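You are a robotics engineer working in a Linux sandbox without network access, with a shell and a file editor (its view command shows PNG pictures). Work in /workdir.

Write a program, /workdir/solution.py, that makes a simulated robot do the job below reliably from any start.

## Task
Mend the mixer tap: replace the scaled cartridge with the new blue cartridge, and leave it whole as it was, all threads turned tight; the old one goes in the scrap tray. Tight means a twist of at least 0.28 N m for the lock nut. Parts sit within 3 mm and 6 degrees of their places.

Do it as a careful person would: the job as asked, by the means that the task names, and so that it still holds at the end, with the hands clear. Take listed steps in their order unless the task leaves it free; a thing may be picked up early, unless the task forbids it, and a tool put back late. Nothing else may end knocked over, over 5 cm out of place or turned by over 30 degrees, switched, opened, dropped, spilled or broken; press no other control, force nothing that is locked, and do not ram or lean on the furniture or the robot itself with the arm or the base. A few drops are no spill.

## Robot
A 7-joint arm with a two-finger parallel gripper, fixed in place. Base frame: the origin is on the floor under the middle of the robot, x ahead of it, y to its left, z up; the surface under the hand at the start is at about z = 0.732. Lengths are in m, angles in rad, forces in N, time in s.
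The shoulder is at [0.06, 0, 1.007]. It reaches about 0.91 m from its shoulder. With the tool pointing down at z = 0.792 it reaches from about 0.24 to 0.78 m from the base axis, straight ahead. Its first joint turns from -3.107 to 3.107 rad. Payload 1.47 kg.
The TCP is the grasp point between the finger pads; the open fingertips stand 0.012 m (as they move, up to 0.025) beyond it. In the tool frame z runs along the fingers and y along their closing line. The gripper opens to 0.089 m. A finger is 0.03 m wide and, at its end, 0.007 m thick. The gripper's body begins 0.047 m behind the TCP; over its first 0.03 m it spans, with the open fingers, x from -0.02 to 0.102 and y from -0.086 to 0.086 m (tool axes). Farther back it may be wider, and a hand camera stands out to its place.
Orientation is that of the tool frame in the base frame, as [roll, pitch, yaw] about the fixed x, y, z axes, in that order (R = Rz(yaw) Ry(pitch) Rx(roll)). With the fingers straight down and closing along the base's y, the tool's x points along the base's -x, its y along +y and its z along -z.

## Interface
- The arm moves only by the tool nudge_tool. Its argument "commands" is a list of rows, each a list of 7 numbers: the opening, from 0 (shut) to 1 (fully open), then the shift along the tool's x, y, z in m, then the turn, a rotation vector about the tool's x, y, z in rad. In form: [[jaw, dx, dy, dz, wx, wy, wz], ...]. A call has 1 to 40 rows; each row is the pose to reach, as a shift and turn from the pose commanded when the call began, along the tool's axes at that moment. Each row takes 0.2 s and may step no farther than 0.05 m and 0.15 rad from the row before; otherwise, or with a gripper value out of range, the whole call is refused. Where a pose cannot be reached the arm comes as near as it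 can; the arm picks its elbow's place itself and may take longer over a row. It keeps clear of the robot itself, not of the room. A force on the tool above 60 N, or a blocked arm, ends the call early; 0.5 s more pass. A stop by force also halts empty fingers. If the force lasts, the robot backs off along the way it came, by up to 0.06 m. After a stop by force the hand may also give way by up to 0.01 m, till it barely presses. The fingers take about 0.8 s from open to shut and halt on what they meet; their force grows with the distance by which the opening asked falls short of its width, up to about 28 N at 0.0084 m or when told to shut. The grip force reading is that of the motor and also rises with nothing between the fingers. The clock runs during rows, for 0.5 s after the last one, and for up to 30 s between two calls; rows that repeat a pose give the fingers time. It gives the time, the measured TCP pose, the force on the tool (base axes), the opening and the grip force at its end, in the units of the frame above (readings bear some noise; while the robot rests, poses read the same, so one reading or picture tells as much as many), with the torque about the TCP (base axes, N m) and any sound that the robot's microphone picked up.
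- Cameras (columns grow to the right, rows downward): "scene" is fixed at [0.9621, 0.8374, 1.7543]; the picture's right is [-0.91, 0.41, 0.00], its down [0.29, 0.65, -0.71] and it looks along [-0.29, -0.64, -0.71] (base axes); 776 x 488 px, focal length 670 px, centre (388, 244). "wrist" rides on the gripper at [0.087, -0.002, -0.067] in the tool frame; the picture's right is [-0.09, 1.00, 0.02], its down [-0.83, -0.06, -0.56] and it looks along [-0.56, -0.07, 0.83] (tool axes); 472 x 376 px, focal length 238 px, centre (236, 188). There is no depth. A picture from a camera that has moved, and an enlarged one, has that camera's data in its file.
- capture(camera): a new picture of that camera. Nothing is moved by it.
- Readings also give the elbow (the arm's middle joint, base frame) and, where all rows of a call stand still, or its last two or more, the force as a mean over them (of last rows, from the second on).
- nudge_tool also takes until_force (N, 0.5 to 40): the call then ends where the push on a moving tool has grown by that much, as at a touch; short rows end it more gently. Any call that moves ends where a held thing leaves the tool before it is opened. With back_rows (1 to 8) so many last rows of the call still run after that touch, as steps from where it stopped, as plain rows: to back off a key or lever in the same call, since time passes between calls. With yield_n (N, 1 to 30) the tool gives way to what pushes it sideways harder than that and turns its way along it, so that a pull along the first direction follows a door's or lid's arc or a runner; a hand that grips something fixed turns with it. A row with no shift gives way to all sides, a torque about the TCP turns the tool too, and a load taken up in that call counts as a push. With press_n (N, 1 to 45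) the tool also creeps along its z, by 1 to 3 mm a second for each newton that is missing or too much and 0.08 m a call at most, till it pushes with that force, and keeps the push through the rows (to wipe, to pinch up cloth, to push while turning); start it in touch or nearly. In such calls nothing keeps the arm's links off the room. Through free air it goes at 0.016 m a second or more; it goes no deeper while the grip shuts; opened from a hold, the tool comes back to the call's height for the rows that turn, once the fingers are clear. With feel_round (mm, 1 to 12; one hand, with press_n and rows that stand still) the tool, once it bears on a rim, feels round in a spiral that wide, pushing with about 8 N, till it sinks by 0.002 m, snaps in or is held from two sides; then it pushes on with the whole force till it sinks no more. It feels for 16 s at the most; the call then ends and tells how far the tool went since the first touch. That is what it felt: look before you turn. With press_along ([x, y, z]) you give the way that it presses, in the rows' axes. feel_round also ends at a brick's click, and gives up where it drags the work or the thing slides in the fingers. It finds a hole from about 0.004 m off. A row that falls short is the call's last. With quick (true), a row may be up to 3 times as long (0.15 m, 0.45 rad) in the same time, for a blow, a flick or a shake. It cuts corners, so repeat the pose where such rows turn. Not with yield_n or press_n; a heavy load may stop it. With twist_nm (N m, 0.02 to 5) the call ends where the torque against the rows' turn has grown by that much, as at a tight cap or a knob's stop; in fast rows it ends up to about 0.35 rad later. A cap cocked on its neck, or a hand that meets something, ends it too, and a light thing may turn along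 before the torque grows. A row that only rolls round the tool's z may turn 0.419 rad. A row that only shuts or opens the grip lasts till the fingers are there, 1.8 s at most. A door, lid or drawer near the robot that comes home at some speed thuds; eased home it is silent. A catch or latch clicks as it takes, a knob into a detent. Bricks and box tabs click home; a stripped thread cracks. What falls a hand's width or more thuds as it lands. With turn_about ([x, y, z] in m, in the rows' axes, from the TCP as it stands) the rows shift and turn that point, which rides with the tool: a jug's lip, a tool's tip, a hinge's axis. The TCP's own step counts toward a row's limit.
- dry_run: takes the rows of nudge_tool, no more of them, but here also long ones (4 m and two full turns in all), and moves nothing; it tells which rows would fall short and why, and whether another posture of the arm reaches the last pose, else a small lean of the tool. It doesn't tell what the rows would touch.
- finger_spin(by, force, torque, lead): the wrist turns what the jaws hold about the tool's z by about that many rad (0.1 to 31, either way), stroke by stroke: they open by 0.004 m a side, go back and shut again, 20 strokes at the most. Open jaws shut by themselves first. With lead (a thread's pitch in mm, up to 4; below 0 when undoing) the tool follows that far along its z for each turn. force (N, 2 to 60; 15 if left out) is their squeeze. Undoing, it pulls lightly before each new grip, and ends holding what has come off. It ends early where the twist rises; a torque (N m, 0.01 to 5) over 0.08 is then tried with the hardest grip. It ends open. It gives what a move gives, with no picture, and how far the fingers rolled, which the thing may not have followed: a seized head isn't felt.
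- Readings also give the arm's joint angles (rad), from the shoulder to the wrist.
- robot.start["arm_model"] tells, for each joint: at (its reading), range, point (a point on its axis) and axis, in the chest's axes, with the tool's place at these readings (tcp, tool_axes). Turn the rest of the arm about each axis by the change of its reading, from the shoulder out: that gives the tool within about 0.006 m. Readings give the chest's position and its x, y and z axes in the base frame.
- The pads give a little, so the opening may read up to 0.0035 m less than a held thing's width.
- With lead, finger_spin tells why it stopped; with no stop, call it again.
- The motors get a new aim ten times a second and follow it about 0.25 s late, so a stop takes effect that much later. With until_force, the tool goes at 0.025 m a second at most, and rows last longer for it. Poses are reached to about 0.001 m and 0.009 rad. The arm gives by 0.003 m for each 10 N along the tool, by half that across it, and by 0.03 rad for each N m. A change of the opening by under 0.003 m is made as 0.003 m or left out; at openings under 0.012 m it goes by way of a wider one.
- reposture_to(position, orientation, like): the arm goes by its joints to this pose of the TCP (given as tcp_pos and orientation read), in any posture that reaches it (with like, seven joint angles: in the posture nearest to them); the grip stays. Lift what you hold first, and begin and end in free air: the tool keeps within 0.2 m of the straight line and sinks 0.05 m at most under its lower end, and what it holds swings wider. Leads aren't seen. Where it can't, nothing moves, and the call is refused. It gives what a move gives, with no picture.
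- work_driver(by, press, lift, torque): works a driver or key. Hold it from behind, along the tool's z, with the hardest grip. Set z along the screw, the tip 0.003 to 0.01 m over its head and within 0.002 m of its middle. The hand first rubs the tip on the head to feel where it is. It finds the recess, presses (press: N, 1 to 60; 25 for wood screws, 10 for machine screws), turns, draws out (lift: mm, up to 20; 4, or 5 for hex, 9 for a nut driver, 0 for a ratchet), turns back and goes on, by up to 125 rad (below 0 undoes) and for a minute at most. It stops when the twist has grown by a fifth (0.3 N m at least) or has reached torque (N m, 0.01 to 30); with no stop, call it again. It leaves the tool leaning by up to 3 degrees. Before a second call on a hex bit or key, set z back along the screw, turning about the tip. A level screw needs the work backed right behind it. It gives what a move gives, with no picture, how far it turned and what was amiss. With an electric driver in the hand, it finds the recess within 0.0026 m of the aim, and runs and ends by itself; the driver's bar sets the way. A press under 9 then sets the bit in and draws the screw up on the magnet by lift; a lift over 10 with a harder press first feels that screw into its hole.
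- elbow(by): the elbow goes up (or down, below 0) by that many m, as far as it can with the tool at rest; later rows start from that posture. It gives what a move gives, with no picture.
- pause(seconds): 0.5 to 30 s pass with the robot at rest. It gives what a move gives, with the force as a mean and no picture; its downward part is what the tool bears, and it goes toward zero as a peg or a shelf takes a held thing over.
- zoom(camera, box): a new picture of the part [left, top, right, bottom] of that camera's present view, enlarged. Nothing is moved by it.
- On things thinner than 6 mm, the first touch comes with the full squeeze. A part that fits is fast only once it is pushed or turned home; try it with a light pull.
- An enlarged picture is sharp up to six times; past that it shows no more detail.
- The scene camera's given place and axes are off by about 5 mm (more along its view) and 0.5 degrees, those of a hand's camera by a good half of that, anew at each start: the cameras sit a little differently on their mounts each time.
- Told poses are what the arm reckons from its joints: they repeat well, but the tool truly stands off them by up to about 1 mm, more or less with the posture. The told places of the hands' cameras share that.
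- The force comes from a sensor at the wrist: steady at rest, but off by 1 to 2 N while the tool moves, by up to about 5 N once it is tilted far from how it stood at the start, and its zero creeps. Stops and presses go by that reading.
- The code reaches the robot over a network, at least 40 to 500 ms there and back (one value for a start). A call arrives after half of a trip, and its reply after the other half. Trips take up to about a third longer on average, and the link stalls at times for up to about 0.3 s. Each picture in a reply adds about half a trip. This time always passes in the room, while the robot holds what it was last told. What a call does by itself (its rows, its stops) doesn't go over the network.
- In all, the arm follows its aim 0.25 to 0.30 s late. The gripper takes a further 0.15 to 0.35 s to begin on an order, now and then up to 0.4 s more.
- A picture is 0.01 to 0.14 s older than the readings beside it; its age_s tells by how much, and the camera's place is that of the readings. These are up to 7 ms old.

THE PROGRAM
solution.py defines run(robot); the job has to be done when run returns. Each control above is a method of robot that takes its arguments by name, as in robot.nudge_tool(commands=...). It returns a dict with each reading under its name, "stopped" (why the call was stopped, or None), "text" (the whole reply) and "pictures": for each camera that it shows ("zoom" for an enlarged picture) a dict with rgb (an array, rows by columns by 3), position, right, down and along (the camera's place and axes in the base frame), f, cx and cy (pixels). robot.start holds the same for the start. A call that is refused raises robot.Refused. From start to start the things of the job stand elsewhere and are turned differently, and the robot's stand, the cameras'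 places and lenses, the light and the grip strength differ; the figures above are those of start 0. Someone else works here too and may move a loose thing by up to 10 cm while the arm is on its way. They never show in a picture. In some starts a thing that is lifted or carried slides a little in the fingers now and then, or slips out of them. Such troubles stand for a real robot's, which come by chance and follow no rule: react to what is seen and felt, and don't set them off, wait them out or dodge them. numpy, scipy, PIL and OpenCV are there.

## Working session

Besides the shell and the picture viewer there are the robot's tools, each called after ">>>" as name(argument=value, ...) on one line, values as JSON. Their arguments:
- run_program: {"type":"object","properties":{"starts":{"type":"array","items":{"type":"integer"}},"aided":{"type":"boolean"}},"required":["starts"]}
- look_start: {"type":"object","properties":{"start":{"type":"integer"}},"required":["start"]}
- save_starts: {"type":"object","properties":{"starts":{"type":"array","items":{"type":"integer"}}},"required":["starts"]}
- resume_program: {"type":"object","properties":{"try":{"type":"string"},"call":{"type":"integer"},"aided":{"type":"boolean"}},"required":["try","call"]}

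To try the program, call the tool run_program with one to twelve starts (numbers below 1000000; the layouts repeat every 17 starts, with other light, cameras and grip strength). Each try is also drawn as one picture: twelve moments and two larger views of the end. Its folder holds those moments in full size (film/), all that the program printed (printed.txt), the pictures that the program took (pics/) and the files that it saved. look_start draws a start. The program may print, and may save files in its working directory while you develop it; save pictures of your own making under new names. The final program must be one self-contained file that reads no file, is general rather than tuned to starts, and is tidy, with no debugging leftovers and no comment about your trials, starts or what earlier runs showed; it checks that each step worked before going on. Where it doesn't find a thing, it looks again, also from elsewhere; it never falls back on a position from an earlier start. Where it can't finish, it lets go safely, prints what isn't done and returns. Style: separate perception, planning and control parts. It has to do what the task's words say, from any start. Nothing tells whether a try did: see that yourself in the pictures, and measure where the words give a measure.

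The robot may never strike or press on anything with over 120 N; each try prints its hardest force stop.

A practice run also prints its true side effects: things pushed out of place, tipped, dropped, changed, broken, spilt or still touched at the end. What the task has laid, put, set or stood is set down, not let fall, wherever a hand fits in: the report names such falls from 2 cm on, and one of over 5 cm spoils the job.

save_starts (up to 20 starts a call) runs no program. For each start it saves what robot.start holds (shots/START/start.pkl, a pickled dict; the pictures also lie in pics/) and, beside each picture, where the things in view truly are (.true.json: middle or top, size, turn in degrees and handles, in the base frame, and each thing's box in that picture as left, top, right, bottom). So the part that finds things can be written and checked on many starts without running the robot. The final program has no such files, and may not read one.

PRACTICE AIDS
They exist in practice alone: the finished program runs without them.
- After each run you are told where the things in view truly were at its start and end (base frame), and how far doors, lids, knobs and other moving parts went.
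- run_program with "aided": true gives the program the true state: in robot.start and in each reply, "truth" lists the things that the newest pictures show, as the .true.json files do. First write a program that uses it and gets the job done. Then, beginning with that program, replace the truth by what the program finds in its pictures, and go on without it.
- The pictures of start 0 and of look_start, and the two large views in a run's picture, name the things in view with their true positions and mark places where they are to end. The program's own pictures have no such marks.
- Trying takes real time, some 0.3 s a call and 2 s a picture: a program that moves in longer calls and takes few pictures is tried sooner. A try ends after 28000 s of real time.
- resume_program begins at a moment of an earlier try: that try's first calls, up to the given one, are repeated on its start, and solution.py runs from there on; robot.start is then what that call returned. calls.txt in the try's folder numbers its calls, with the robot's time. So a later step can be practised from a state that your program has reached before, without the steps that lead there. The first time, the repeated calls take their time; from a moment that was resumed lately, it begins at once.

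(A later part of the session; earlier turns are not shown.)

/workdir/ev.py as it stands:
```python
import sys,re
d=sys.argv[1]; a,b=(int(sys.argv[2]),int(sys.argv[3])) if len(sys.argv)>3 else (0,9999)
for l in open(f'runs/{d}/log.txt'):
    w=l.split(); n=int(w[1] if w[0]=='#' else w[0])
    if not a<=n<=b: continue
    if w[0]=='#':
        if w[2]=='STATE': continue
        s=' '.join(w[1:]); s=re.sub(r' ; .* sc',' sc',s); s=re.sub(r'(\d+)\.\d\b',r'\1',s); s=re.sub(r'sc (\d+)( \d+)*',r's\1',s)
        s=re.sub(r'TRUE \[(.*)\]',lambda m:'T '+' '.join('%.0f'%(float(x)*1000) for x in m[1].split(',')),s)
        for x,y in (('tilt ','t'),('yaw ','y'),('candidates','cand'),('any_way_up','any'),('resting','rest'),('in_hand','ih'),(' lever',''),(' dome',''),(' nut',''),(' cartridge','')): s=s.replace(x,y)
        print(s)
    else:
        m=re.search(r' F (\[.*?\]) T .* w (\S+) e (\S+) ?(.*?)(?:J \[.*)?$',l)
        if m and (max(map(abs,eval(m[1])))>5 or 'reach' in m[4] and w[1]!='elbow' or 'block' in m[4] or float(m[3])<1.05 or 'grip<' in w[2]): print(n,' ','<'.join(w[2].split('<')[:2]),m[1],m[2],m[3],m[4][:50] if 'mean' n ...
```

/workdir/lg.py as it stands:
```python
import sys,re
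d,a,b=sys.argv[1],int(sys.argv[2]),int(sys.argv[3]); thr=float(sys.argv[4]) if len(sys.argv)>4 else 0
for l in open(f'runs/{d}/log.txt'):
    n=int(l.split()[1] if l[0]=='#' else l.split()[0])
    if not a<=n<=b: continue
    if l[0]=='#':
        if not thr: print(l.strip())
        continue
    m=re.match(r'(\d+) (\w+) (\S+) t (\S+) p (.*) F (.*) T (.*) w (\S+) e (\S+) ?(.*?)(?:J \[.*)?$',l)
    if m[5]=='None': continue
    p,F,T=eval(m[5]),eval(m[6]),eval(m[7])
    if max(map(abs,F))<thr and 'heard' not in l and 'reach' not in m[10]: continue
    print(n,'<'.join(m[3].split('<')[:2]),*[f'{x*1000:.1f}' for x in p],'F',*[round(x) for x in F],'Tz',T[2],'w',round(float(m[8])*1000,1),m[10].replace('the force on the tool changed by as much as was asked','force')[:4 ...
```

```bash
cd /workdir && cat src/d_arm.py src/d_hand.py src/e_scout.py
```

```text
# ----------------------------------------------------------------------------
# Control: the arm, the gripper and the cameras
# ----------------------------------------------------------------------------

TOUCH_RETREAT = 0.012


class Arm:
    """Absolute moves on top of nudge_tool, whose rows count from the last aim."""

    def __init__(self, robot):
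        self.robot = robot
        self.reply = robot.start
        self.jaw, self.gripping, self.snaps = 1.0, False, 0
        self.aim, self.aim_axes = self.position, self.axes
        self.doubt = np.ones(2)
        self.force_zero, self.torque_zero = np.zeros(3), np.zeros(3)

    @property
    def position(self):
        return np.array(self.reply["tcp_pos"], float)

    @property
    def axes(self):
        return Rotation.from_euler("xyz", self.reply["orientation"]).as_matrix()

    @property
    def pose(self):
        return Pose(self.position, self.axes)

    @property
    def lean(self):
        return math.asin(np.clip(self.aim_axes[2, 0], -1, 1))

    @property
    def yaw(self):
        """The aimed yaw, counted on through full turns as the wrist joint is."""
        by_joint = azimuth(self.aim) - self.reply["joint angles"][6]
        y = self.aim_axes[:, 1]
        return by_joint + wrap(math.atan2(y[0], -y[1]) - by_joint)

    @property
    def opening(self):
        return float(self.reply["grip_width"])

    @property
    def empty(self):
        return self.opening < 0.005

    @property
    def force(self):
        return np.array(self.reply["contact_force"], float) - self.force_zero

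    @property
    def torque(self):
        return np.array(self.reply["wrist_torque"], float) - self.torque_zero

    def tare(self):
        self.force_zero = np.array(self.reply["contact_force"], float)
        self.torque_zero = np.array(self.reply["wrist_torque"], float)

    def run(self, poses, **stops):
        """One call through these poses; says whether it was stopped early."""
        rows = [[self.jaw, *(self.aim_axes.T @ (p - self.aim)),
                 *Rotation.from_matrix(self.aim_axes.T @ axes).as_rotvec()] for p, axes in poses]
        self.reply = self.robot.nudge_tool(commands=np.array(rows).tolist(), **stops)
        cut_short = bool(self.reply["stopped"]) or "out of reach" in self.reply["text"]
        self.snaps += "snap" in self.reply["text"]
        if self.gripping and "left the tool" in self.reply["text"]:
            self.reply = self.robot.pause(seconds=1.0)
        if "on the row's line" in self.reply["text"]:
            way = poses[-1][0] - self.aim
            self.aim = self.aim + way * ((self.position - self.aim) @ way) / (way @ way + 1e-12)
            self.doubt[0] += 0.3
        elif cut_short:
            self.aim, self.aim_axes, self.doubt = self.position, self.axes, np.ones(2) * 4
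        else:
            self.doubt += [20 * np.linalg.norm(poses[-1][0] - self.aim) ** 2 + 0.02, 0.02]
            self.aim, self.aim_axes = poses[-1]
            if np.linalg.norm(self.force) < 2.0 and np.linalg.norm(self.torque) < 0.2:
                self.blend_in_reading()
        if self.gripping and self.empty:
            raise Mishap("a part slipped out of the fingers")
        return cut_short

    def blend_in_reading(self):
        """Unloaded, the reading scatters round the aim: use it to correct the aim."""
        gain = self.doubt / (self.doubt + 1)
        self.aim = self.aim + gain[0] * (self.position - self.aim)
        self.aim_axes = turn(gain[1] * turn_between(self.aim_axes, self.axes)) @ self.aim_axes
        self.doubt *= 1 - gain

    def follow(self, waypoints, step=0.035, turn_step=0.13, **stops):
        """Go through (position, axes) waypoints; says whether it was stopped early."""
        poses, here, axes = [], self.aim, self.aim_axes
        for goal, goal_axes in waypoints:
            swing = turn_between(axes, goal_axes)
            count = max(1, math.ceil(max(np.linalg.norm(goal - here) / step,
                                         np.linalg.norm(swing) / turn_step)))
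            poses += [(here + (goal - here) * k / count, turn(swing * k / count) @ axes)
                      for k in range(1, count + 1)]
            here, axes = goal, goal_axes
        while poses:
            count = 1
            while (count < min(len(poses), 40)
                   and np.linalg.norm(turn_between(self.aim_axes, poses[count][1])) < 2.9):
                count += 1
            if self.run(poses[:count], **stops):
                return True
            poses = poses[count:]
        return False

    def go(self, waypoints, **pace):
        """Go through waypoints in free air. Empty fingers that spring back are no hindrance."""
        stopped = self.follow(waypoints, **pace)
        if stopped and not self.gripping and "left the tool" in self.reply["text"]:
            stopped = self.follow(waypoints, **pace)
        if stopped and np.linalg.norm(waypoints[-1][0] - self.aim) > 0.004:
            raise Mishap("the arm was stopped on its way")

    def move(self, position, axes=None, **pace):
        self.go([(position, self.aim_axes if axes is None else axes)], **pace)

    def sweep(self, position, yaw, lean=0.0):
        """Move round the shoulder, turning the wrist the way that its joint allows."""
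        start = np.array([radius(self.aim), azimuth(self.aim), self.aim[2], self.yaw, self.lean])
        end = np.array([radius(position), start[1] + wrap(azimuth(position) - start[1]),
                        position[2], yaw, lean])
        count = 1 + int(max(abs(end[1] - start[1]) / 0.15, *abs(end - start)[3:] / 0.3))
        stages = np.linspace(start, end, count + 1)[1:]
        self.go([(within_reach(polar(*s[:3]), tool_axes(*s[3:])), tool_axes(*s[3:])) for s in stages])

    def rise(self, z, **pace):
        if self.aim[2] < z - 0.002:
            self.move(within_reach(at_height(self.aim, z), self.aim_axes), **pace)

    def straighten(self):
        """Take a strong lean out of the hand before it swings round."""
        if abs(self.lean) > EASY_LEAN + 0.05:
            self.sweep(self.aim, self.yaw, math.copysign(EASY_LEAN, self.lean))
            self.raise_elbow()

    def set_opening(self, opening):
        self.jaw = float(np.clip(opening / FULL_OPENING, 0, 1))
        self.run([(self.aim, self.aim_axes)] * 2)

    def close_in(self, position, axes=None):
        """Come down on a pose, taking out the error that shows shortly before it."""
        self.move(position + 0.006 * UP, axes, step=0.02)
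        self.move(at_height(self.aim + position - self.position, position[2]))

    def feel(self, way, force=3.0, step=0.002):
        """Go this way at most; says whether something was met."""
        return self.follow([(self.aim + way, self.aim_axes)], step=step, until_force=force)

    def descend(self, position, axes):
        """Come down on a pose from above, where the way may not be free; says whether it wasn't."""
        self.move(within_reach(at_height(position, self.aim[2]), axes), axes)
        return self.feel(position - self.aim, force=6, step=0.005)

    def touch(self, start, opening, depth):
        """The height at which the fingertips, coming down from start, meet something."""
        self.set_opening(opening)
        self.close_in(start + finger_length(opening) * UP)
        self.tare()
        if not self.feel(-depth * UP):
            raise Mishap("nothing was felt where a part should be")
        height = self.position[2] - finger_length(opening)
        self.move(self.aim + TOUCH_RETREAT * UP)
        return height

    def slide(self, distance, force_limit, step=0.004):
        """Pull up or push down, giving way to the sides; true once that far or snapped home."""
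        way, start, load = math.copysign(1, distance), self.position[2], self.force[2]
        outward, snaps = heading(azimuth(self.aim)), self.snaps
        for _ in range(25 + int(abs(distance) / step)):
            left = abs(distance) - way * (self.position[2] - start)
            if left < 0.0003 or self.snaps > snaps:
                return True
            if -way * self.force[2] > force_limit:
                break
            # A growing upright load bends the arm outwards or inwards.
            side = 0.0003 * self.force - 0.00015 * np.clip(self.force[2] - load, -5, 5) * outward
            load = self.force[2]
            spare = 0.0005 * (1.1 * force_limit + 0.5 + way * load)
            goal = self.aim + at_height(side, way * min(step, left + 0.002, spare))
            if self.follow([(goal, self.aim_axes)], step=0.002):
                break
        return self.snaps > snaps

    def relax(self):
        """Move the aim so that the hand neither pushes nor pulls on what it grips."""
        if abs(self.force[2]) > 3:
            self.move(self.position, step=0.006)
        for _ in range(3):
            if np.linalg.norm(self.force) < 1.8:
                break
            self.move(self.aim + self.force * [0.0003, 0.0003, 0.0006], step=0.004)

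    def screw(self, pivot, angle, pitch, turn_step, **stops):
        """Turn about an upright axis, rising with a right-hand thread."""
        stages = np.linspace(0, angle, 1 + math.ceil(abs(angle) / turn_step))[1:]
        return self.follow([(pivot + turn(a * UP) @ (self.aim - pivot) + a * pitch / math.tau * UP,
                             turn(a * UP) @ self.aim_axes) for a in stages], turn_step=0.4, **stops)

    def waggle(self, pivot, rotvec, sides):
        """Turn the tool to and fro about a pivot, and end as it began."""
        swings = [turn(side * rotvec) for side in (*sides, 0)]
        self.run([(pivot + swing @ (self.aim - pivot), swing @ self.aim_axes) for swing in swings])

    def raise_elbow(self):
        """Lift the elbow as far as it goes, unless a nearly straight wrist would spin over."""
        if self.reply["joint angles"][5] > 0.5:
            with suppress(self.robot.Refused):
                self.reply = self.robot.elbow(by=0.3)


class Eyes:
    """Takes pictures, and knows how the hand camera sits on the tool."""

    def __init__(self, robot, arm):
        self.robot, self.arm = robot, arm
        self.wrist = View(robot.start["pictures"]["wrist"])
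        self.scene = View(robot.start["pictures"]["scene"])
        self.mount_position = arm.axes.T @ (self.wrist.position - arm.position)
        self.mount_axes = arm.axes.T @ self.wrist.axes
        self.mount_error = np.zeros(6)

    def hand_view(self, picture):
        told = View(picture)
        axes = told.axes @ self.mount_axes.T
        tool = (told.position - axes @ self.mount_position, axes)
        return View(picture, tool).correct(self.mount_error)

    def look(self):
        return self.hand_view(self.robot.capture(camera="wrist")["pictures"]["wrist"])

    def look_at(self, point, reach):
        """An enlarged hand picture of all that lies within reach of a point."""
        self.wrist.position = self.arm.position + self.arm.axes @ self.mount_position
        self.wrist.axes = self.arm.axes @ self.mount_axes
        box = zoom_box(self.wrist, point, reach)
        return self.hand_view(self.robot.zoom(camera="wrist", box=box)["pictures"]["zoom"])

    def overlook(self):
        return View(self.robot.capture(camera="scene")["pictures"]["scene"])


def zoom_box(view, point, reach):
    """A box of the picture's own proportions round a point, kept inside the picture."""
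    size = np.array(view.rgb.shape[1::-1], float)
    share = np.clip(2 * view.f * reach / max(view.depth(point), 0.03) / size[1], 1 / 6, 1)
    corner = np.clip(view.project(point) - share * size / 2, 0, (1 - share) * size)
    return [int(round(v)) for v in (*corner, *(corner + share * size))]



class Hand:
    """The gripper with what it holds, and its ways over the bench."""

    def __init__(self, arm, bench):
        self.arm, self.bench = arm, bench
        self.held, self.in_hand = None, None

    @property
    def held_pose(self):
        return self.arm.pose * self.in_hand

    def clear_height(self, lean=0.0):
        """A height of the TCP at which the hand and its load pass over the tap and its parts."""
        tops = [part.hull(part.pose)[:, 2].max() for part in self.bench.others(None)]
        hangs = [-self.held.hull(Pose(np.zeros(3), tool_axes(0, lean)) * self.in_hand)[:, 2].min()
                 for lean in (np.linspace(self.arm.lean, lean, 5) if self.held else ())]
        return max(self.bench.level(RIM)[2], *tops) + max([0.026, *hangs]) + 0.022

    def travel(self, point, yaw, lean=0.0):
        """Up, round the shoulder on the outer of the two radii, and over a point."""
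        arm, z, easy = self.arm, self.clear_height(lean), np.clip(lean, -EASY_LEAN, EASY_LEAN)
        arm.rise(z)
        arm.straighten()
        if radius(point) < radius(arm.aim) - 0.07:
            arm.sweep(polar(radius(arm.aim), azimuth(point), z), yaw, easy)
        elif radius(point) > radius(arm.aim) + 0.07:
            arm.sweep(polar(radius(point), azimuth(arm.aim), z), arm.yaw, arm.lean)
        arm.sweep(at_height(point, z), yaw, easy)
        if lean != easy:
            arm.sweep(at_height(point, z), yaw, lean)
            arm.raise_elbow()

    def grip(self, part):
        arm = self.arm
        arm.tare()
        arm.set_opening(0)
        if not part.grip_width - 0.006 < arm.opening < 2 * part.radius + 0.003:
            arm.set_opening(2 * part.radius + FINGER_GAP)
            part.astray = not part.seated
            raise Mishap(f"the {part.name} was not gripped")
        in_hand = arm.pose.inverse() * part.pose
        off_middle = in_hand.apply((part.grip_height + 0.008) * UP)[1]
        self.held, self.in_hand = part, in_hand.shifted([0, -off_middle, 0])
        part.pose, part.seated, part.astray, arm.gripping = None, False, False, True

    def release(self):
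        """Open the fingers and note where the part stays; a lost one has to be looked for."""
        arm, part, pose = self.arm, self.held, self.held_pose
        self.held, arm.gripping = None, False
        if arm.empty:
            part.pose = Pose(at_height(pose.position, self.bench.tap.position[2]), pose.axes)
            part.astray = True
        else:
            part.pose = pose
            part.seated = np.linalg.norm(pose.position - self.bench.seat(part).position) < 0.003
        arm.set_opening(2 * part.radius + FINGER_GAP)


# ----------------------------------------------------------------------------
# Control: moving the camera to find things
# ----------------------------------------------------------------------------

SURVEY_Z = 1.07


def lookouts(point):
    """Places to look at, with the wrist's turn: a point from two sides, then all round it."""
    around = [(point + 0.17 * heading(azimuth(point) + k * math.tau / 6), 0.0) for k in range(6)]
    return [(point, 0.0), (point, 2.2)] + around


class Scout:
    """Looks for things and keeps the bench's record of them up to date."""

    def __init__(self, arm, eyes):
        self.arm, self.eyes = arm, eyes
        self.bench = self.hand = self.finder = None

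    def look_down_on(self, point, offset, reach, ahead=0.04):
        """An enlarged picture from high over a point, with the TCP so far ahead of it."""
        place = point + ahead * heading(azimuth(point) + offset)
        self.arm.rise(SURVEY_Z)
        self.arm.straighten()
        self.arm.sweep(polar(np.clip(radius(place), 0.42, 0.62), azimuth(place), SURVEY_Z),
                       azimuth(place) + offset, 0.25)
        return self.eyes.look_at(point, reach)

    def find_board(self):
        board = find_board(self.eyes.scene) or find_board(self.eyes.overlook())
        for angle in (0.4, 0.9, -0.1, -0.6, 1.4):
            if board is not None:
                return board
            board = find_board(self.look_down_on(polar(0.6, angle, ROUGH_TABLE_Z), 0.0, 1.0))
        raise Failure("the work board was not found")

    def survey(self, board):
        """Wide pictures of the board and the table on both sides of it."""
        views = []
        self.arm.rise(SURVEY_Z)
        for offset, twist, lean in ((-0.5, 0, 0.45), (-0.5, 1.4, 0.1), (0.5, -1.4, 0.1),
                                    (0.5, 0, 0.45), (0.0, 0, 0.45)):
            angle = azimuth(board.position) + offset
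            reach = min(radius(board.position) - 0.06 - 0.1 * abs(offset), 0.62)
            self.arm.sweep(polar(reach, angle, SURVEY_Z), angle + twist, lean)
            views.append(self.eyes.look())
        self.arm.raise_elbow()
        return views

    def first_sighting(self, board):
        """A picture that shows the dots on the lever, their pixels, and the hub's rough height."""
        hub = board.position - 0.035 * heading(azimuth(board.position)) + HUB_TOP * UP
        for near, offset in lookouts(hub):
            view = self.look_down_on(near, offset, 0.1)
            dots = find_dots(view, near, 0.13)
            if dots is not None:
                return view, dots, hub[2]
        raise Failure("the tap's lever was not found")

    def measure_tap(self, board):
        """The tap's pose and scale, by the lever's dots seen from all sides and a touch."""
        arm, eyes = self.arm, self.eyes
        view, dots, hub_z = self.first_sighting(board)
        red, blue = view.on_level(dots, hub_z)
        fit = np.r_[(red + blue) / 2, math.atan2(*(red - blue)[1::-1]) + math.pi / 2,
                    DOT_GAP, np.zeros(6)]
        sightings = [(view, dots)]
        places = ((-1.5, 0.085, 0), (-1.5, 0.035, 0), (0, 0.035, 0), (2.7, 0.035, 0),
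                  (1.5, 0.07, 0.06), (1.5, 0.035, 0), (0.7, 0.05, 0.03), (-0.7, 0.05, 0.03),
                  (-2.3, 0.05, 0.03))
        for offset, above, back in places:
            yaw = azimuth(fit) + offset
            arm.sweep(fit[:3] + (above if len(sightings) > 1 else 0.085) * UP - back * heading(yaw), yaw)
            view = eyes.look_at(fit[:3], 0.035)
            dots = find_dots(view, fit[:3], 0.04)
            if dots is not None:
                sightings.append((view, dots))
                fit = calibrate(sightings, fit)
                eyes.mount_error = fit[5:]
            if len(sightings) == 7:
                break
        if len(sightings) < 4:
            raise Mishap("the dots on the lever did not show from enough sides")
        hub_z = arm.touch(fit[:3] + 0.008 * UP, 0.0, 0.02)
        fit = calibrate(sightings, fit, hub_z)
        eyes.mount_error, scale = fit[5:], fit[4] / DOT_GAP
        return Pose.upright(at_height(fit, hub_z - HUB_TOP * scale), fit[3]), scale

    def explore(self):
        """Find and measure the tap, the tray and the new cartridge."""
        board = self.find_board()
        views = self.survey(board)
        tap, scale = self.measure_tap(board)
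        board.position[2] = tap.position[2]
        views = [view.correct(self.eyes.mount_error) for view in views]
        self.bench = bench = Bench(tap, scale, TableMap(views, board))
        self.hand, self.finder = Hand(self.arm, bench), Finder(bench)
        self.track_tap()
        bench.lever.turned = wrap(tap.yaw - bench.tap.yaw)

        def roughly(mask, height, least_area):
            places = [place for view in views[::-1] + [self.eyes.scene] for place in
                      coloured_things(view, mask(view.rgb), tap.position[2] + height, least_area)
                      if 0.08 < apart(place, tap.position) < 0.5]
            return at_height((places + [board.position])[0], tap.position[2])

        bench.tray = roughly(red_mask, 0.015, TRAY_AREA)
        bench.new.pose = Pose.upright(roughly(blue_mask, 0.035, 0.0005))
        self.find_tray()
        self.find(bench.new)

    def track_tap(self, yaw=None, lean=0.0):
        """Measure where the tap stands now, with the camera right over it."""
        bench, hand = self.bench, self.hand
        for attempt in range(3):
            way = facing(bench.tap.position, bench.tap.yaw - 0.7 * attempt) if yaw is None else yaw
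            aside = 0.06 * (hand.held is bench.lever) + 0.015 * attempt
            hand.travel(bench.tap.position - 0.052 * heading(way) + aside * heading(way - math.pi / 2),
                        way, lean)
            view = self.eyes.look_at(bench.level(0.135), 0.048)
            pose = self.finder.tap(view, 0.012)
            if pose is not None:
                bench.place_tap(pose)
                return view
            pose = self.finder.tap(self.look_down_on(bench.level(RIM), attempt, 0.13), 0.12)
            bench.place_tap(pose or bench.tap)
        raise Mishap("the tap was not found again")

    def find_tray(self):
        """Search for the tray, and measure it from right above."""
        for near, offset in lookouts(self.bench.tray):
            for _ in range(4):
                place = self.finder.tray(self.look_down_on(near, offset, 0.25, ahead=-0.08))
                if place is None:
                    break
                if apart(place, near) < 0.012:
                    self.bench.tray = place
                    return
                near = place
        raise Failure("the scrap tray was not found")

    def check_tray(self, yaw):
        """Make sure of the tray on the way to it, from where the hand's load doesn't hide it."""
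        self.hand.travel(self.bench.tray - 0.04 * heading(yaw), yaw)
        place = self.finder.tray(self.eyes.look())
        if place is None or apart(place, self.bench.tray) > 0.008:
            self.find_tray()

    def find(self, part):
        """Search for a part that fell or was moved, and measure it from two sides."""
        self.arm.set_opening(FULL_OPENING)
        for near, offset in lookouts(part.pose.position):
            view = self.look_down_on(near + 0.03 * UP, offset, 0.14)
            for guess in self.finder.candidates(view, part, near, 0.125)[:3]:
                views = [self.look_down_on(part.middle(guess), side, 0.055) for side in (-1.2, 1.2)]
                pose = self.finder.any_way_up(views, part, guess)
                if pose is not None:
                    part.pose, part.astray = pose, False
                    return
        raise Failure(f"the {part.name} was not found")

    def check_place(self, part):
        """Measure a lying part afresh; says whether it is still about where it was."""
        view = self.eyes.look_at(part.middle(part.pose), 0.03 + part.height / 2.5)
        pose = self.finder.resting(view, part)
        part.pose, part.astray = pose or part.pose, pose is None
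        return pose is not None

    def check_hold(self):
        """Measure how the held part sits in the fingers; says whether it could be seen."""
        hand, part = self.hand, self.hand.held
        view = self.eyes.look_at(part.middle(hand.held_pose), 0.03 + part.height / 3)
        in_hand = self.finder.in_hand(view, part, hand.in_hand)
        hand.in_hand = in_hand or hand.in_hand
        return in_hand is not None
```

```bash
cd /workdir && cat src/e_job.py
```

```text
# ----------------------------------------------------------------------------
# Control: handling the parts
# ----------------------------------------------------------------------------

STROKE = math.radians(300)      # of the wrist, on the lock nut
LIGHT_PULL = 6.5                # N; well under what lifts the tap
TIGHT_TWIST, LEAST_TWIST = 0.48, 0.36
HARD_PUSH = 46                  # N
BESIDE_STEM = 0.0245            # from the tap's axis to shut fingers that press on the dome
ATTEMPTS = 8


class Fitter:
    """Takes parts off the tap or the table, and puts them where they belong."""

    def __init__(self, scout):
        self.scout, self.arm, self.hand, self.bench = scout, scout.arm, scout.hand, scout.bench
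        self.planner = Planner(self.bench)
        self.shunned = []

    def transfer(self, part, deliver):
        """Take a part from wherever it is and deliver it, starting over after a mishap."""
        self.shunned = []
        for attempts_left in reversed(range(ATTEMPTS)):
            try:
                if self.hand.held is None:
                    self.take(part)
                return deliver()
            except Mishap:
                if not attempts_left:
                    raise
                self.back_out()

    def back_out(self):
        """Get the hand into free air, leaving behind a part that is caught in the tap."""
        arm, hand = self.arm, self.hand
        try:
            if hand.held is not None and not arm.empty:
                pose = hand.held_pose
                if self.bench.on_tap(pose) and self.height_over(hand.held.entry) < -0.008:
                    arm.relax()
                    hand.release()
            arm.move(arm.position + 0.01 * UP, step=0.006)
            arm.rise(hand.clear_height(), step=0.012)
        except Mishap:
            pass
        if hand.held is not None and arm.empty:
            hand.release()

    def height_over(self, level):
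        """How far the held part's foot is over a height that counts from the board."""
        return self.hand.held_pose.position[2] - self.bench.tap.position[2] - level

    def tap_yaw(self):
        return facing(self.bench.tap.position, self.bench.tap.yaw)

    # Taking a part

    def take(self, part):
        arm, hand, bench = self.arm, self.hand, self.bench
        if part.seated:
            self.reach_into_tap(part)
        else:
            self.reach_for(part)
        on_tap = bench.on_tap(part.pose)
        hand.grip(part)
        if on_tap:
            arm.relax()
            if part is bench.nut:
                self.unscrew_nut()
            self.draw_off()
        else:
            arm.slide(0.008, LIGHT_PULL)
        if arm.force[2] < -5:
            arm.relax()
            hand.release()
            raise Mishap(f"the {part.name} did not come free")
        arm.rise(hand.clear_height(), step=0.02)
        self.scout.check_hold()

    def reach_into_tap(self, part):
        """Put the open fingers round a part that sits in its place."""
        self.scout.track_tap()
        yaw = azimuth(part.pose.position) - STROKE / 2 if part is self.bench.nut else self.tap_yaw()
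        goal = self.planner.grip_point(part, part.pose, tool_axes(yaw))
        self.hand.travel(goal, yaw)
        self.arm.set_opening(part.grip_width + FINGER_GAP)
        self.arm.close_in(goal)

    def reach_for(self, part):
        """Put the open fingers round a loose part, making sure of it on the way down."""
        arm, just_found = self.arm, part.astray
        if part.astray:
            self.scout.find(part)
        yaw, lean, axes = self.planner.approach(part, part.pose, self.shunned)

        def goal():
            if not self.scout.check_place(part) and not just_found:
                raise Mishap(f"the {part.name} is not where it was")
            return self.planner.grip_point(part, part.pose, axes)

        self.hand.travel(self.planner.grip_point(part, part.pose, axes), yaw, lean)
        arm.set_opening(part.grip_width + FINGER_GAP)
        if not arm.descend(at_height(goal(), part.hull(part.pose)[:, 2].max() + 0.036), axes):
            arm.tare()
            arm.feel(goal() - arm.position, force=4, step=0.004)
        if np.linalg.norm(goal() - arm.position) > 0.0045:
            self.shunned.append(axes)
            raise Mishap(f"the fingers did not get round the {part.name}")

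    def draw_off(self):
        """Pull the held part off the tap; wiggle it where a plain pull would lift the tap."""
        arm, hand, part = self.arm, self.hand, self.hand.held
        if part in (self.bench.lever, self.bench.dome):
            arm.slide(0.003, 30)
        stuck, side = 0, 1
        self.scout.check_hold()
        while stuck < 7:
            height = self.height_over(part.entry)
            if height > 0 or arm.slide(-height, LIGHT_PULL, step=0.0025):
                arm.relax()
                return
            if hand.in_hand.position[2] > part.grip_height + 0.034:
                self.regrip_lower()
            elif stuck % 3 < 2 or part is self.bench.lever:
                arm.waggle(arm.aim - 0.05 * UP, 0.025 * arm.aim_axes[:, 0], (1, 1, -1, -1) * 9)
            else:
                side = -side
                arm.waggle(arm.aim, 0.12 * side * UP, (1, 1, 0, -1, -1, 0) * 2)
            self.scout.check_hold()
            stuck = stuck + 1 if self.height_over(part.entry) < height + 0.0008 else 0
        raise Mishap(f"the {part.name} did not come off")

    def regrip_lower(self):
        arm, part = self.arm, self.hand.held
        arm.relax()
        self.hand.release()
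        arm.close_in(self.planner.grip_point(part, part.pose, arm.aim_axes))
        self.hand.grip(part)
        arm.relax()

    def unscrew_nut(self):
        arm, axis, loose = self.arm, self.bench.tap.position, False
        for _ in range(10):
            if arm.slide(0.004, 3.5):
                return
            arm.relax()
            if arm.yaw > azimuth(axis):
                self.regrip_nut(azimuth(axis) - STROKE / 2)
            if not loose:
                self.loosen_nut()
            loose = not arm.screw(axis, azimuth(axis) + STROKE / 2 - arm.yaw, PITCH, 0.25, twist_nm=0.25)
            arm.relax()
        raise Mishap("the lock nut did not come off")

    def loosen_nut(self):
        """Break the nut loose, bearing down so that the tap does not turn along on the board."""
        arm, axis = self.arm, self.bench.tap.position
        for force in (7, 16, 24):
            arm.slide(-0.0015, force)
            arm.screw(axis, 0.35, PITCH, 0.05)
            if abs(arm.torque[2]) < 0.2:
                return arm.relax()
            arm.screw(axis, -0.25, PITCH, 0.05)
        raise Mishap("the lock nut did not come loose")

    def regrip_nut(self, yaw):
        """Let go of the nut in its thread, turn the wrist back and grip it again."""
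        arm, bench = self.arm, self.bench
        goal = self.planner.grip_point(bench.nut, bench.seat(bench.nut), tool_axes(yaw)) + 0.0015 * UP
        self.hand.release()
        arm.move(goal + 0.006 * UP, tool_axes(arm.yaw))
        arm.screw(goal, yaw - arm.yaw, 0.0, 0.39)
        arm.close_in(goal, tool_axes(yaw))
        foot = np.clip(bench.nut.pose.position[2], bench.seat(bench.nut).position[2], bench.level(RIM)[2])
        bench.nut.pose = Pose.upright(at_height(goal, foot))
        self.hand.grip(bench.nut)
        arm.relax()

    def square_tap(self):
        """Where the work has turned the bare tap on the board, turn it back by its body."""
        arm, bench = self.arm, self.bench
        self.scout.track_tap()
        back = wrap(bench.first_yaw - bench.tap.yaw)
        if abs(back) < 0.2:
            return
        width = bench.dome.grip_width
        self.hand.travel(bench.tap.position, self.tap_yaw() - back / 2)
        arm.set_opening(width + FINGER_GAP)
        arm.close_in(bench.level(RIM - 0.018) + finger_length(width) * UP)
        arm.set_opening(0)
        arm.screw(bench.tap.position, back, 0.0, 0.03)
        arm.set_opening(width + FINGER_GAP)
        bench.place_tap(Pose.upright(bench.tap.position, bench.first_yaw))
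        self.scout.track_tap()

    # Setting a part down

    def bring(self, foot, yaw):
        """Bring the held part down to hang level at foot, allowing for slides on the way."""
        arm, hand = self.arm, self.hand
        tool = holding_pose(hand.held, hand.in_hand, foot, yaw())
        hand.travel(tool.position, yaw(), math.asin(tool.axes[2, 0]))
        seen = self.scout.check_hold()
        for _ in range(4):
            tool, before = holding_pose(hand.held, hand.in_hand, foot, yaw()), hand.in_hand
            arm.move(within_reach(at_height(tool.position, arm.aim[2]), tool.axes), tool.axes)
            arm.close_in(tool.position)
            seen = self.scout.check_hold() or seen
            if (np.linalg.norm(hand.in_hand.position - before.position) < 0.001
                    and np.linalg.norm(hand.in_hand.axes[:, 2] - before.axes[:, 2]) < 0.02):
                break
        arm.tare()
        return seen

    def set_down(self, spot, yaw):
        arm, part = self.arm, self.hand.held
        self.bring(spot + 0.026 * UP, lambda: yaw)
        if not arm.feel(-0.044 * UP) or self.bench.lowest(part, self.hand.held_pose) > spot[2] + 0.013:
            raise Mishap(f"the {part.name} found no level ground")
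        self.let_go()

    def lay_over(self):
        """Turn an upturned lever the right way up, with its handle's end on the ground."""
        arm, hand = self.arm, self.hand
        pose, tools = laying_path(hand.held, hand.in_hand)
        spot, yaw = self.planner.regrip_spot(hand.held, pose, tools[::3])
        first, *rest = (Pose.upright(spot, yaw) * tool for tool in tools)
        hand.travel(first.position, yaw, math.asin(first.axes[2, 0]))
        arm.descend(first.position + 0.02 * UP, first.axes)
        arm.feel(-0.035 * UP, force=2.5)
        arm.follow([(tool.position, tool.axes) for tool in rest], step=0.004, until_force=18)
        self.let_go()

    def let_go(self):
        """Leave the held part on the ground, and see where it stays."""
        part = self.hand.held
        self.hand.release()
        self.arm.rise(part.hull(part.pose)[:, 2].max() + 0.044, step=0.015)
        if not self.scout.check_place(part):
            self.scout.find(part)

    def park(self):
        part, in_hand = self.hand.held, self.hand.in_hand
        if part.handle and quarter_turns(in_hand) % 2:
            self.lay_over()
        else:
            self.set_down(*self.planner.parking_spot(part, in_hand))

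    def scrap(self):
        bench = self.bench
        self.hold_well(0.2)
        self.scout.check_tray(self.planner.approach(bench.old, Pose.upright(bench.tray))[0])
        self.set_down(bench.tray, self.planner.approach(bench.old, Pose.upright(bench.tray))[0])
        if not self.scrapped():
            raise Mishap("the old cartridge is not in the tray")

    def scrapped(self):
        """Look whether the old cartridge is in the tray."""
        old = self.bench.old
        self.scout.find_tray()
        if not self.scout.check_place(old):
            self.scout.find(old)
        return apart(old.middle(old.pose), self.bench.tray) < 0.028

    # Putting a part into the tap

    def hold_well(self, most_askew):
        """Where the part sits askew or far out in the fingers, set it down and take it anew."""
        part = self.hand.held
        for _ in range(5):
            gripped = self.hand.in_hand.apply(part.grip_height * UP)
            if (math.pi - self.hand.in_hand.tilt < most_askew and abs(gripped[0]) < 0.009
                    and gripped[2] < finger_length(part.grip_width) + 0.007):
                return
            self.park()
            self.take(part)
        raise Mishap(f"the {part.name} could not be taken the right way up")

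    def enter(self, yaw, deep_enough, most_askew):
        """Lower the held part into the tap till it bears; where it catches, try round about."""
        arm, bench, part = self.arm, self.bench, self.hand.held
        self.hold_well(most_askew)
        self.scout.track_tap(None if part is bench.nut else yaw(), arm.lean)
        if not self.bring(bench.tap.position + part.entry * UP, yaw):
            self.park()
            raise Mishap(f"the {part.name} could not be made out in the hand")
        if math.pi - self.hand.in_hand.tilt > most_askew + 0.02:
            raise Mishap(f"the {part.name} sits askew in the hand")
        start = arm.aim
        for k in range(7):
            if k:
                arm.move(at_height(arm.aim, start[2]), step=0.006)
                arm.move(start + 0.0013 * heading(k * math.tau / 6))
            for _ in range(3):
                arm.feel((deep_enough - part.seat - 0.005 - self.height_over(part.seat)) * UP)
                if self.height_over(deep_enough) < 0:
                    return
                if not arm.slide(-0.002, 6, step=0.002):
                    break
        arm.move(at_height(arm.aim, start[2]), step=0.006)
        raise Mishap(f"the {part.name} did not go into its place")

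    def feel_top(self, part, above, aside=0.0, opening=0.0):
        """How much higher than in its place a part's top is felt, so far aside of its axis."""
        arm = self.arm
        top = self.bench.seat(part).apply(part.height * UP) + aside * heading(arm.yaw)
        arm.move(at_height(top, arm.aim[2]))
        return arm.touch(top + above * UP, opening, above + 0.006) - top[2]

    def press_home(self, part, force, aside=0.0):
        """Press on a part's top with the shut fingers; gives how high it then stands."""
        arm = self.arm
        above = part.pose.position[2] - self.bench.seat(part).position[2] + 0.008
        high = self.feel_top(part, above, aside)
        start = arm.aim
        arm.move(start - TOUCH_RETREAT * UP)
        arm.slide(-high - 0.004, force, step=0.003)
        arm.move(at_height(start, arm.position[2] + 0.008), step=0.008)
        return self.feel_top(part, max(high, 0) + 0.004, aside)

    def leave_in_tap(self):
        """Let go of the part, and come upright over the tap."""
        self.arm.relax()
        self.scout.check_hold()
        self.hand.release()
        self.hand.travel(self.bench.tap.position, self.arm.yaw)

    def settle(self, part):
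        part.seated, part.pose = True, self.bench.seat(part)

    def insert_cartridge(self):
        arm, bench, part = self.arm, self.bench, self.bench.new
        rim = RIM * bench.scale

        def yaw():
            return azimuth(bench.tap.position) if self.hand.in_hand.axes[0, 2] > 0.1 else self.tap_yaw()

        chosen = yaw()
        self.enter(lambda: chosen, rim - 0.002, 0.75)
        tips = arm.position[2] - finger_length(arm.opening) - 0.015 * abs(math.sin(arm.lean))
        arm.slide(bench.level(RIM)[2] + 0.004 - tips, HARD_PUSH)
        self.leave_in_tap()
        for force, limit in ((22, 0.0006), (HARD_PUSH, 0.001), (HARD_PUSH, 0.002)):
            if self.press_home(part, force) < limit:
                return self.settle(part)
        part.astray = not part.seated
        raise Mishap("the new cartridge did not go home")

    def screw_on_nut(self):
        arm, bench, nut = self.arm, self.bench, self.bench.nut
        self.enter(lambda: azimuth(bench.tap.position) + STROKE / 2, RIM * bench.scale + 0.003, 0.07)
        axis = bench.tap.position
        arm.move(arm.aim - 0.002 * UP)
        for stroke in range(7):
            if stroke:
                self.regrip_nut(azimuth(axis) + STROKE / 2)
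            home = arm.screw(axis, -STROKE, PITCH, 0.25 if stroke < 2 else 0.08, twist_nm=0.22)
            tight = home and self.tighten_nut()
            if tight:
                break
        self.hand.release()
        arm.move(bench.level(0.145) + 0.025 * UP, tool_axes(arm.yaw))
        if not tight or self.feel_top(nut, 0.009, opening=0.031 * bench.scale) > 0.002:
            raise Mishap("the lock nut did not tighten")
        self.settle(nut)
        with suppress(Mishap):
            self.square_tap()

    def tighten_nut(self):
        """Turn the nut on in small steps; says whether it bore the twist that makes it tight."""
        arm, axis, borne = self.arm, self.bench.tap.position, 0.0
        for attempt in range(3):
            if attempt or arm.yaw < azimuth(axis) - STROKE / 2 + 0.4:
                self.regrip_nut(azimuth(axis) + 0.17 * attempt)
            arm.relax()
            arm.slide(-0.002, 9)    # so that the tap does not turn along on the board
            for _ in range(14):
                arm.screw(axis, -0.035, 0.0, 0.036)
                borne = max(borne, arm.torque[2])
                if borne > TIGHT_TWIST:
                    return True
        return borne > LEAST_TWIST

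    def push_on(self):
        """Push the dome or the lever on, turned as it was, till it snaps home."""
        arm, bench, part = self.arm, self.bench, self.hand.held

        def yaw():
            outward = azimuth(bench.tap.position)
            wanted = wrap(bench.seat(part).yaw + self.hand.in_hand.yaw - outward)
            return outward + (np.clip(wanted, -2.5, 2.5) if part is bench.dome else wanted)

        snaps = arm.snaps
        self.enter(yaw, part.seat + 0.004, 0.14)
        if arm.snaps == snaps:
            arm.slide(-self.height_over(part.seat) - 0.002, 21, step=0.003)
        self.leave_in_tap()
        aside = BESIDE_STEM if part is bench.dome else 0.0
        high = self.feel_top(part, 0.006, aside) if arm.snaps > snaps else math.inf
        for side in (1, -1, 1):
            if arm.snaps == snaps:
                high = self.press_home(part, HARD_PUSH, side * aside)
        if high > (0.0025 if arm.snaps > snaps else 0.0005):
            raise Mishap(f"the {part.name} did not snap home")
        self.settle(part)
        view = self.scout.track_tap()
        if part is bench.lever:
            pose = self.scout.finder.turned_by_dots(view, bench.seat(part))
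            if pose is not None and abs(wrap(pose.yaw - bench.seat(part).yaw)) > 0.07:
                raise Mishap("the lever sits turned")


# ----------------------------------------------------------------------------
# The job
# ----------------------------------------------------------------------------


class Job:
    def __init__(self, robot):
        self.arm = Arm(robot)
        self.scout = Scout(self.arm, Eyes(robot, self.arm))
        self.fitter = None
        self.troubles = (Failure, Mishap, robot.Refused)

    def get_ready(self):
        try:
            self.scout.explore()
        except Mishap:
            self.scout.explore()
        self.fitter = Fitter(self.scout)

    def steps(self):
        bench, fitter = self.scout.bench, self.fitter
        return [("take off the lever", bench.lever, fitter.park),
                ("take off the dome", bench.dome, fitter.park),
                ("unscrew the lock nut", bench.nut, fitter.park),
                ("put the old cartridge in the tray", bench.old, fitter.scrap),
                ("insert the new cartridge", bench.new, fitter.insert_cartridge),
                ("screw the lock nut tight", bench.nut, fitter.screw_on_nut),
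                ("push on the dome", bench.dome, fitter.push_on),
                ("push on the lever", bench.lever, fitter.push_on)]

    def withdraw(self):
        """Set down whatever is still held, and lift the open hand clear."""
        with suppress(*self.troubles):
            if self.arm.gripping:
                self.fitter.back_out()
            if self.arm.gripping:
                self.fitter.park()
        with suppress(*self.troubles):
            if self.arm.gripping:
                self.arm.feel(-0.3 * UP, step=0.005)
        with suppress(*self.troubles):
            if self.arm.gripping:
                self.scout.hand.release()
            self.arm.rise(SURVEY_Z)

    def run(self):
        left = [("mend the tap",)]
        try:
            self.get_ready()
            left = self.steps()
            while left:
                self.fitter.transfer(*left[0][1:])
                left.pop(0)
            left = self.steps()[3:4]
            if not self.fitter.scrapped():
                self.fitter.transfer(*left[0][1:])
            print("The tap is mended.")
        except self.troubles as trouble:
            print(f"Stopped: {trouble}. Not done: {'; '.join(step[0] for step in left)}.")
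        self.withdraw()
```

```bash
cd /workdir && python3 lg.py 043_start331 443 486 | cut -c1-260
```

```text
443 slide<press_home 504.4 377.5 905.2 F -2 -1 48 Tz -0.02 w 0.0  
444 press_home<push_on 505.7 375.7 912.3 F 0 -1 0 Tz 0.01 w 0.0  
445 feel_top<press_home 505.8 375.9 912.8 F 0 -1 -1 Tz 0.01 w 0.0  
446 set_opening<touch 505.8 375.8 912.7 F 0 -1 0 Tz 0.01 w 0.0  
447 close_in<touch 505.6 375.5 917.1 F 0 -1 -1 Tz 0.0 w 0.0  
448 close_in<touch 505.8 375.8 910.4 F 0 -1 0 Tz 0.0 w 0.0  
449 feel<touch 505.3 375.3 906.7 F 0 -1 0 Tz 0.01 w 0.0 stopped in row 4: force; the commanded p
450 touch<feel_top 504.9 375.3 917.9 F 0 -1 -1 Tz 0.0 w 0.0  
# 450 TOP dome 1.0188
451 feel_top<press_home 532.4 345.9 924.6 F -6 7 6 Tz 0.02 w 0.0  
452 set_opening<touch 532.9 345.4 924.6 F -5 7 6 Tz 0.03 w 0.0  
453 close_in<touch 532.9 345.4 924.6 F -4 8 3 Tz 0.05 w 0.0  
454 close_in<touch 539.7 326.2 914.4 F -1 -3 -1 Tz -0.04 w 0.0  
455 feel<touch 539.3 328.1 907.3 F 0 -1 0 Tz -0.01 w 0.0 stopped in row 6: force; the commanded p
456 touch<feel_top 539.4 329.0 919.1 F -1 -1 -1 Tz 0.0 w 0.0  
# 456 TOP dome 1.6188
457 press_home<push_on 539.2 328.4 907.1 F 0 -2 0 Tz 0.0 w 0.0  
458 slide<press_home 539.2 328.7 907.1 F -4 -4 5 Tz -0.06 w 0.0  
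459 slide<press_home 539.1 328.6 907.0 F -2 -2 7 Tz -0.05 w 0.0  
460 slide<press_home 539.0 328.6 906.9 F -4 -4 12 Tz -0.03 w 0.0  
461 slide<press_home 538.9 328.6 906.8 F -3 -4 15 Tz -0.05 w 0.0  
462 slide<press_home 538.8 328.7 906.7 F -3 -4 20 Tz -0.03 w 0.0  
463 slide<press_home 538.5 328.4 906.8 F -1 -3 22 Tz -0.05 w 0.0  
464 slide<press_home 538.5 328.4 906.7 F -3 -4 26 Tz -0.04 w 0.0  
465 slide<press_home 538.4 328.4 906.6 F -2 -3 29 Tz -0.03 w 0.0  
466 slide<press_home 538.3 328.5 906.5 F -4 -5 34 Tz -0.04 w 0.0  
467 slide<press_home 538.2 328.4 906.4 F -2 -2 36 Tz -0.05 w 0.0  
468 slide<press_home 538.1 328.4 906.3 F -2 -4 40 Tz -0.03 w 0.0  
469 slide<press_home 538.0 328.4 906.3 F -2 -4 44 Tz -0.04 w 0.0  
470 slide<press_home 538.0 328.5 906.3 F -4 -5 48 Tz -0.03 w 0.0  
471 press_home<push_on 539.3 328.7 914.3 F 0 -1 -1 Tz -0.01 w 0.0  
472 feel_top<press_home 535.3 337.0 914.4 F 0 -1 0 Tz -0.01 w 0.0  
473 set_opening<touch 535.4 336.9 914.5 F 0 -1 -1 Tz -0.01 w 0.0  
474 close_in<touch 535.2 336.8 917.8 F 0 0 -1 Tz 0.0 w 0.0  
475 close_in<touch 536.7 336.9 911.3 F 0 -1 0 Tz 0.0 w 0.0  
476 feel<touch 536.6 337.4 906.7 F -1 -1 0 Tz 0.0 w 0.0 stopped in row 5: force; the commanded p
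477 touch<feel_top 536.2 337.1 919.0 F 0 -1 -1 Tz -0.01 w 0.0  
# 477 TOP dome 1.0188
478 feel_top<press_home 505.1 375.7 918.3 F -1 -1 -1 Tz -0.01 w 0.0  
479 set_opening<touch 505.3 375.7 918.5 F -1 -1 -1 Tz -0.01 w 0.0  
480 close_in<touch 505.4 375.8 921.9 F -1 -1 -1 Tz 0.0 w 0.0  
481 close_in<touch 505.4 374.9 915.2 F 0 -1 0 Tz -0.01 w 0.0  
482 feel<touch 505.5 375.2 899.3 F 0 -1 0 Tz 0.0 w 0.0  
# 482 MISHAP nothing was felt where a part should be
483 back_out<transfer 505.4 375.0 909.7 F -1 -1 0 Tz -0.01 w 0.0  
484 rise<back_out 505.6 375.1 945.7 F -1 -1 -1 Tz -0.01 w 0.0  
# 484 STATE 6
485 sweep<travel 558.1 321.1 946.2 F 0 -1 0 Tz 0.0 w 0.0  
# 486 tap  None sc 15 12
```

```bash
cd /workdir && python3 lg.py 043_start331 570 590 | cut -c1-200; echo; python3 lg.py 043_start332 335 352 | cut -c1-200; echo; python3 ev.py 043_start327 296 400 | cut -c1-160
```

```text
# 570 any_way_up lever 624.9 264.5 747.6 tilt 0.4 yaw -31.7 sc 65 65 43 TRUE [0.654, 0.248, 0.76] tilt 0
# 570 approach lever [-57.   0.   0.]
571 sweep<travel 624.9 264.7 946.5 F 0 -1 0 Tz 0.0 w 88.8  
572 set_opening<reach_for 624.9 264.6 946.5 F 0 -1 0 Tz -0.01 w 60.8  
# 573 resting lever 625.1 264.8 747.6 tilt 0.4 yaw -31.6 sc 79 TRUE [0.654, 0.248, 0.76] tilt 0
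574 descend<reach_for 624.9 264.6 946.5 F 0 -1 0 Tz 0.0 w 60.8  
575 feel<descend 624.7 264.6 806.3 F 0 -1 -1 Tz -0.01 w 60.8  
# 576 resting lever 625.5 264.9 747.1 tilt 0.2 yaw -31.7 sc 74 TRUE [0.654, 0.248, 0.76] tilt 0
577 feel<reach_for 625.5 265.0 791.5 F -1 -1 1 Tz 0.0 w 60.8 stopped in row 7: force; the commanded p
# 578 resting lever 625.3 265.0 746.9 tilt 0.3 yaw -31.6 sc 77 TRUE [0.654, 0.248, 0.76] tilt 0
# 578 MISHAP the fingers did not get round the lever
579 back_out<transfer 625.1 265.2 801.3 F 0 -1 -1 Tz -0.01 w 60.8  
580 rise<back_out 625.6 265.2 946.0 F 0 -2 0 Tz -0.01 w 60.8  
# 580 STATE 7
# 580 approach lever [-85.   0.   0.]
581 sweep<travel 625.0 265.6 946.0 F 0 -1 0 Tz -0.01 w 60.8  
582 set_opening<reach_for 625.1 265.3 946.2 F 0 -1 0 Tz -0.01 w 60.8  
# 583 resting lever 624.9 264.8 746.9 tilt 0.3 yaw -31.6 sc 80 TRUE [0.654, 0.248, 0.76] tilt 0
584 descend<reach_for 625.1 264.1 946.3 F 0 -1 -1 Tz 0.0 w 60.8  
585 feel<descend 624.5 264.8 804.9 F 0 -1 -1 Tz 0.0 w 60.8  
# 586 resting lever 625.3 265.2 746.7 tilt 0.3 yaw -31.7 sc 78 TRUE [0.654, 0.248, 0.76] tilt 0
587 feel<reach_for 625.9 265.2 774.7 F 0 -1 0 Tz -0.01 w 60.8  
# 588 resting lever 625.6 264.8 746.9 tilt 0.2 yaw -31.5 sc 75 TRUE [0.654, 0.248, 0.76] tilt 0
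589 set_opening<grip 626.1 265.1 775.2 F -1 -1 0 Tz -0.01 w 43.2  
590 slide<take 625.7 265.2 777.9 F 0 -1 -1 Tz -0.01 w 43.2  

335 slide<press_home 424.9 501.1 917.0 F -1 -2 21 Tz 0.02 w 0.0  
336 slide<press_home 425.2 500.8 916.3 F -1 -1 23 Tz 0.0 w 0.0  
337 slide<press_home 425.1 500.7 915.9 F -1 -2 27 Tz -0.01 w 0.0  
338 slide<press_home 425.1 500.6 915.9 F -1 -2 29 Tz -0.02 w 0.0  
339 slide<press_home 424.9 500.6 915.8 F 0 -1 32 Tz 0.0 w 0.0  
340 slide<press_home 424.6 500.5 915.6 F -1 -3 36 Tz 0.01 w 0.0  
341 slide<press_home 424.6 500.4 915.6 F -1 -1 40 Tz -0.02 w 0.0  
342 slide<press_home 424.4 500.3 915.6 F 0 0 42 Tz -0.01 w 0.0  
343 slide<press_home 425.2 500.7 916.6 F -1 -2 3 Tz -0.01 w 0.0 stopped in row 2: the arm was blocked; t
344 press_home<insert_cartridge 425.3 501.6 923.5 F 0 0 0 Tz -0.01 w 0.0  
345 feel_top<press_home 426.3 501.5 923.0 F 0 0 -1 Tz 0.0 w 0.0  
346 set_opening<touch 426.2 501.5 923.1 F 0 0 -1 Tz -0.01 w 0.0  
347 close_in<touch 425.7 501.3 926.6 F 0 0 -1 Tz -0.01 w 0.0  
348 close_in<touch 425.6 501.9 921.2 F 0 0 0 Tz 0.0 w 0.0  
349 feel<touch 425.3 501.6 916.3 F -1 0 0 Tz -0.01 w 0.0 stopped in row 5: force; the commanded p
350 touch<feel_top 425.5 502.0 929.1 F 0 0 0 Tz -0.01 w 0.0  
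# 350 TOP new cartridge 0.1663
# 350 STATE 5
# 350 approach nut [0. 0. 0.]
351 rise<travel 425.3 501.6 938.7 F 0 0 -1 Tz 0.0 w 0.0  
352 sweep<travel 278.8 529.0 939.3 F 1 0 -1 Tz -0.02 w 0.0  

296 rest 380 552 746 t3 y5 s54 T 379 552 756 t0
299 rest 379 552 747 t0 y4 s79 T 379 552 756 t0
301 rest 379 552 747 t0 y4 s81 T 379 552 756 t0
302   set_opening<grip [-0.1, -0.5, 2.3] 0.0364 1.1629  
307 ih 0 0 33 t174 y119 s68 T 380 553 921 t7
307 spot [168. 56. 0.] r 0.6084 [68. 0.]
310 ih 1 0 33 t173 y117 s67 T 308 556 923 t1
314 ih 1 0 33 t174 y118 s68 T 309 555 782 t0
318 rest 309 555 747 t0 y14 s78 T 309 556 756 t0
318 approach [-30. 0. 0.]
322 rest 309 555 747 t0 y14 s75 T 309 556 756 t0
325 rest 309 556 747 t0 y14 s84 T 309 556 756 t0
327 rest 309 555 746 t0 y14 s84 T 309 556 756 t0
328   set_opening<grip [0.1, -0.1, -0.8] 0.0368 1.194  
333 ih -0 -0 33 t179 y21 s79 T 309 555 922 t0
335 tap 449 443 747 t0 y123 s60
337 ih -0 -0 33 t179 y25 s79 T 450 444 921 t0
341 ih -0 -0 33 t179 y25 s72 T 449 444 881 t0
342 CONTACT [-0.5275 0.1938 5.7044] 0.2372
352   set_opening<grip [0.2, 0.5, -0.4] 0.036 1.2259  
361   set_opening<grip [0.1, 0.5, -0.3] 0.036 1.2268  
370   set_opening<grip [0.0, 0.1, -0.5] 0.036 1.226  
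373   slide<tighten_nut [-1.9, -2.2, 5.5] 0.036 1.2428  
374   slide<tighten_nut [-0.7, -0.5, 7.7] 0.036 1.243  
375   slide<tighten_nut [-1.2, -1.5, 9.0] 0.036 1.243  
376   screw<tighten_nut [0.0, -2.0, 8.4] 0.036 1.244  
377   screw<tighten_nut [0.5, -1.8, 8.6] 0.036 1.244  
378   screw<tighten_nut [0.5, -1.8, 8.5] 0.036 1.2429  
379   screw<tighten_nut [0.7, -1.4, 8.0] 0.036 1.2441  
380   screw<tighten_nut [-0.8, -0.8, 8.9] 0.0364 1.2442  
381   screw<tighten_nut [-0.4, -0.6, 8.2] 0.0364 1.243  
382   screw<tighten_nut [1.3, -0.4, 7.4] 0.0364 1.243  
383   screw<tighten_nut [-0.8, -2.4, 8.1] 0.0368 1.2432  
384   screw<tighten_nut [0.1, 0.1, 7.2] 0.0368 1.2432  
385   screw<tighten_nut [-0.1, -0.2, 7.1] 0.0368 1.2429  
386   screw<tighten_nut [0.5, 0.2, 6.0] 0.0368 1.243  
387   screw<tighten_nut [-0.3, -1.2, 6.1] 0.0372 1.242  
388   screw<tighten_nut [0.2, -0.6, 5.4] 0.0372 1.243  
389   screw<tighten_nut [-0.2, -1.6, 5.9] 0.0372 1.242  
395   set_opening<grip [-1.0, 0.9, -0.1] 0.0368 1.2399  
396   slide<tighten_nut [-2.7, -2.0, 6.2] 0.0368 1.2399  
397   slide<tighten_nut [-1.1, -0.4, 7.6] 0.0368 1.2412  
398   slide<tighten_nut [-0.1, 0.1, 8.5] 0.0368 1.2411  
399   slide<tighten_nut [0.0, 1.2, 9.3] 0.0368 1.2411  
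400   screw<tighten_nut [-0.2, -1.3, 9.6] 0.0368 1.2401  
```

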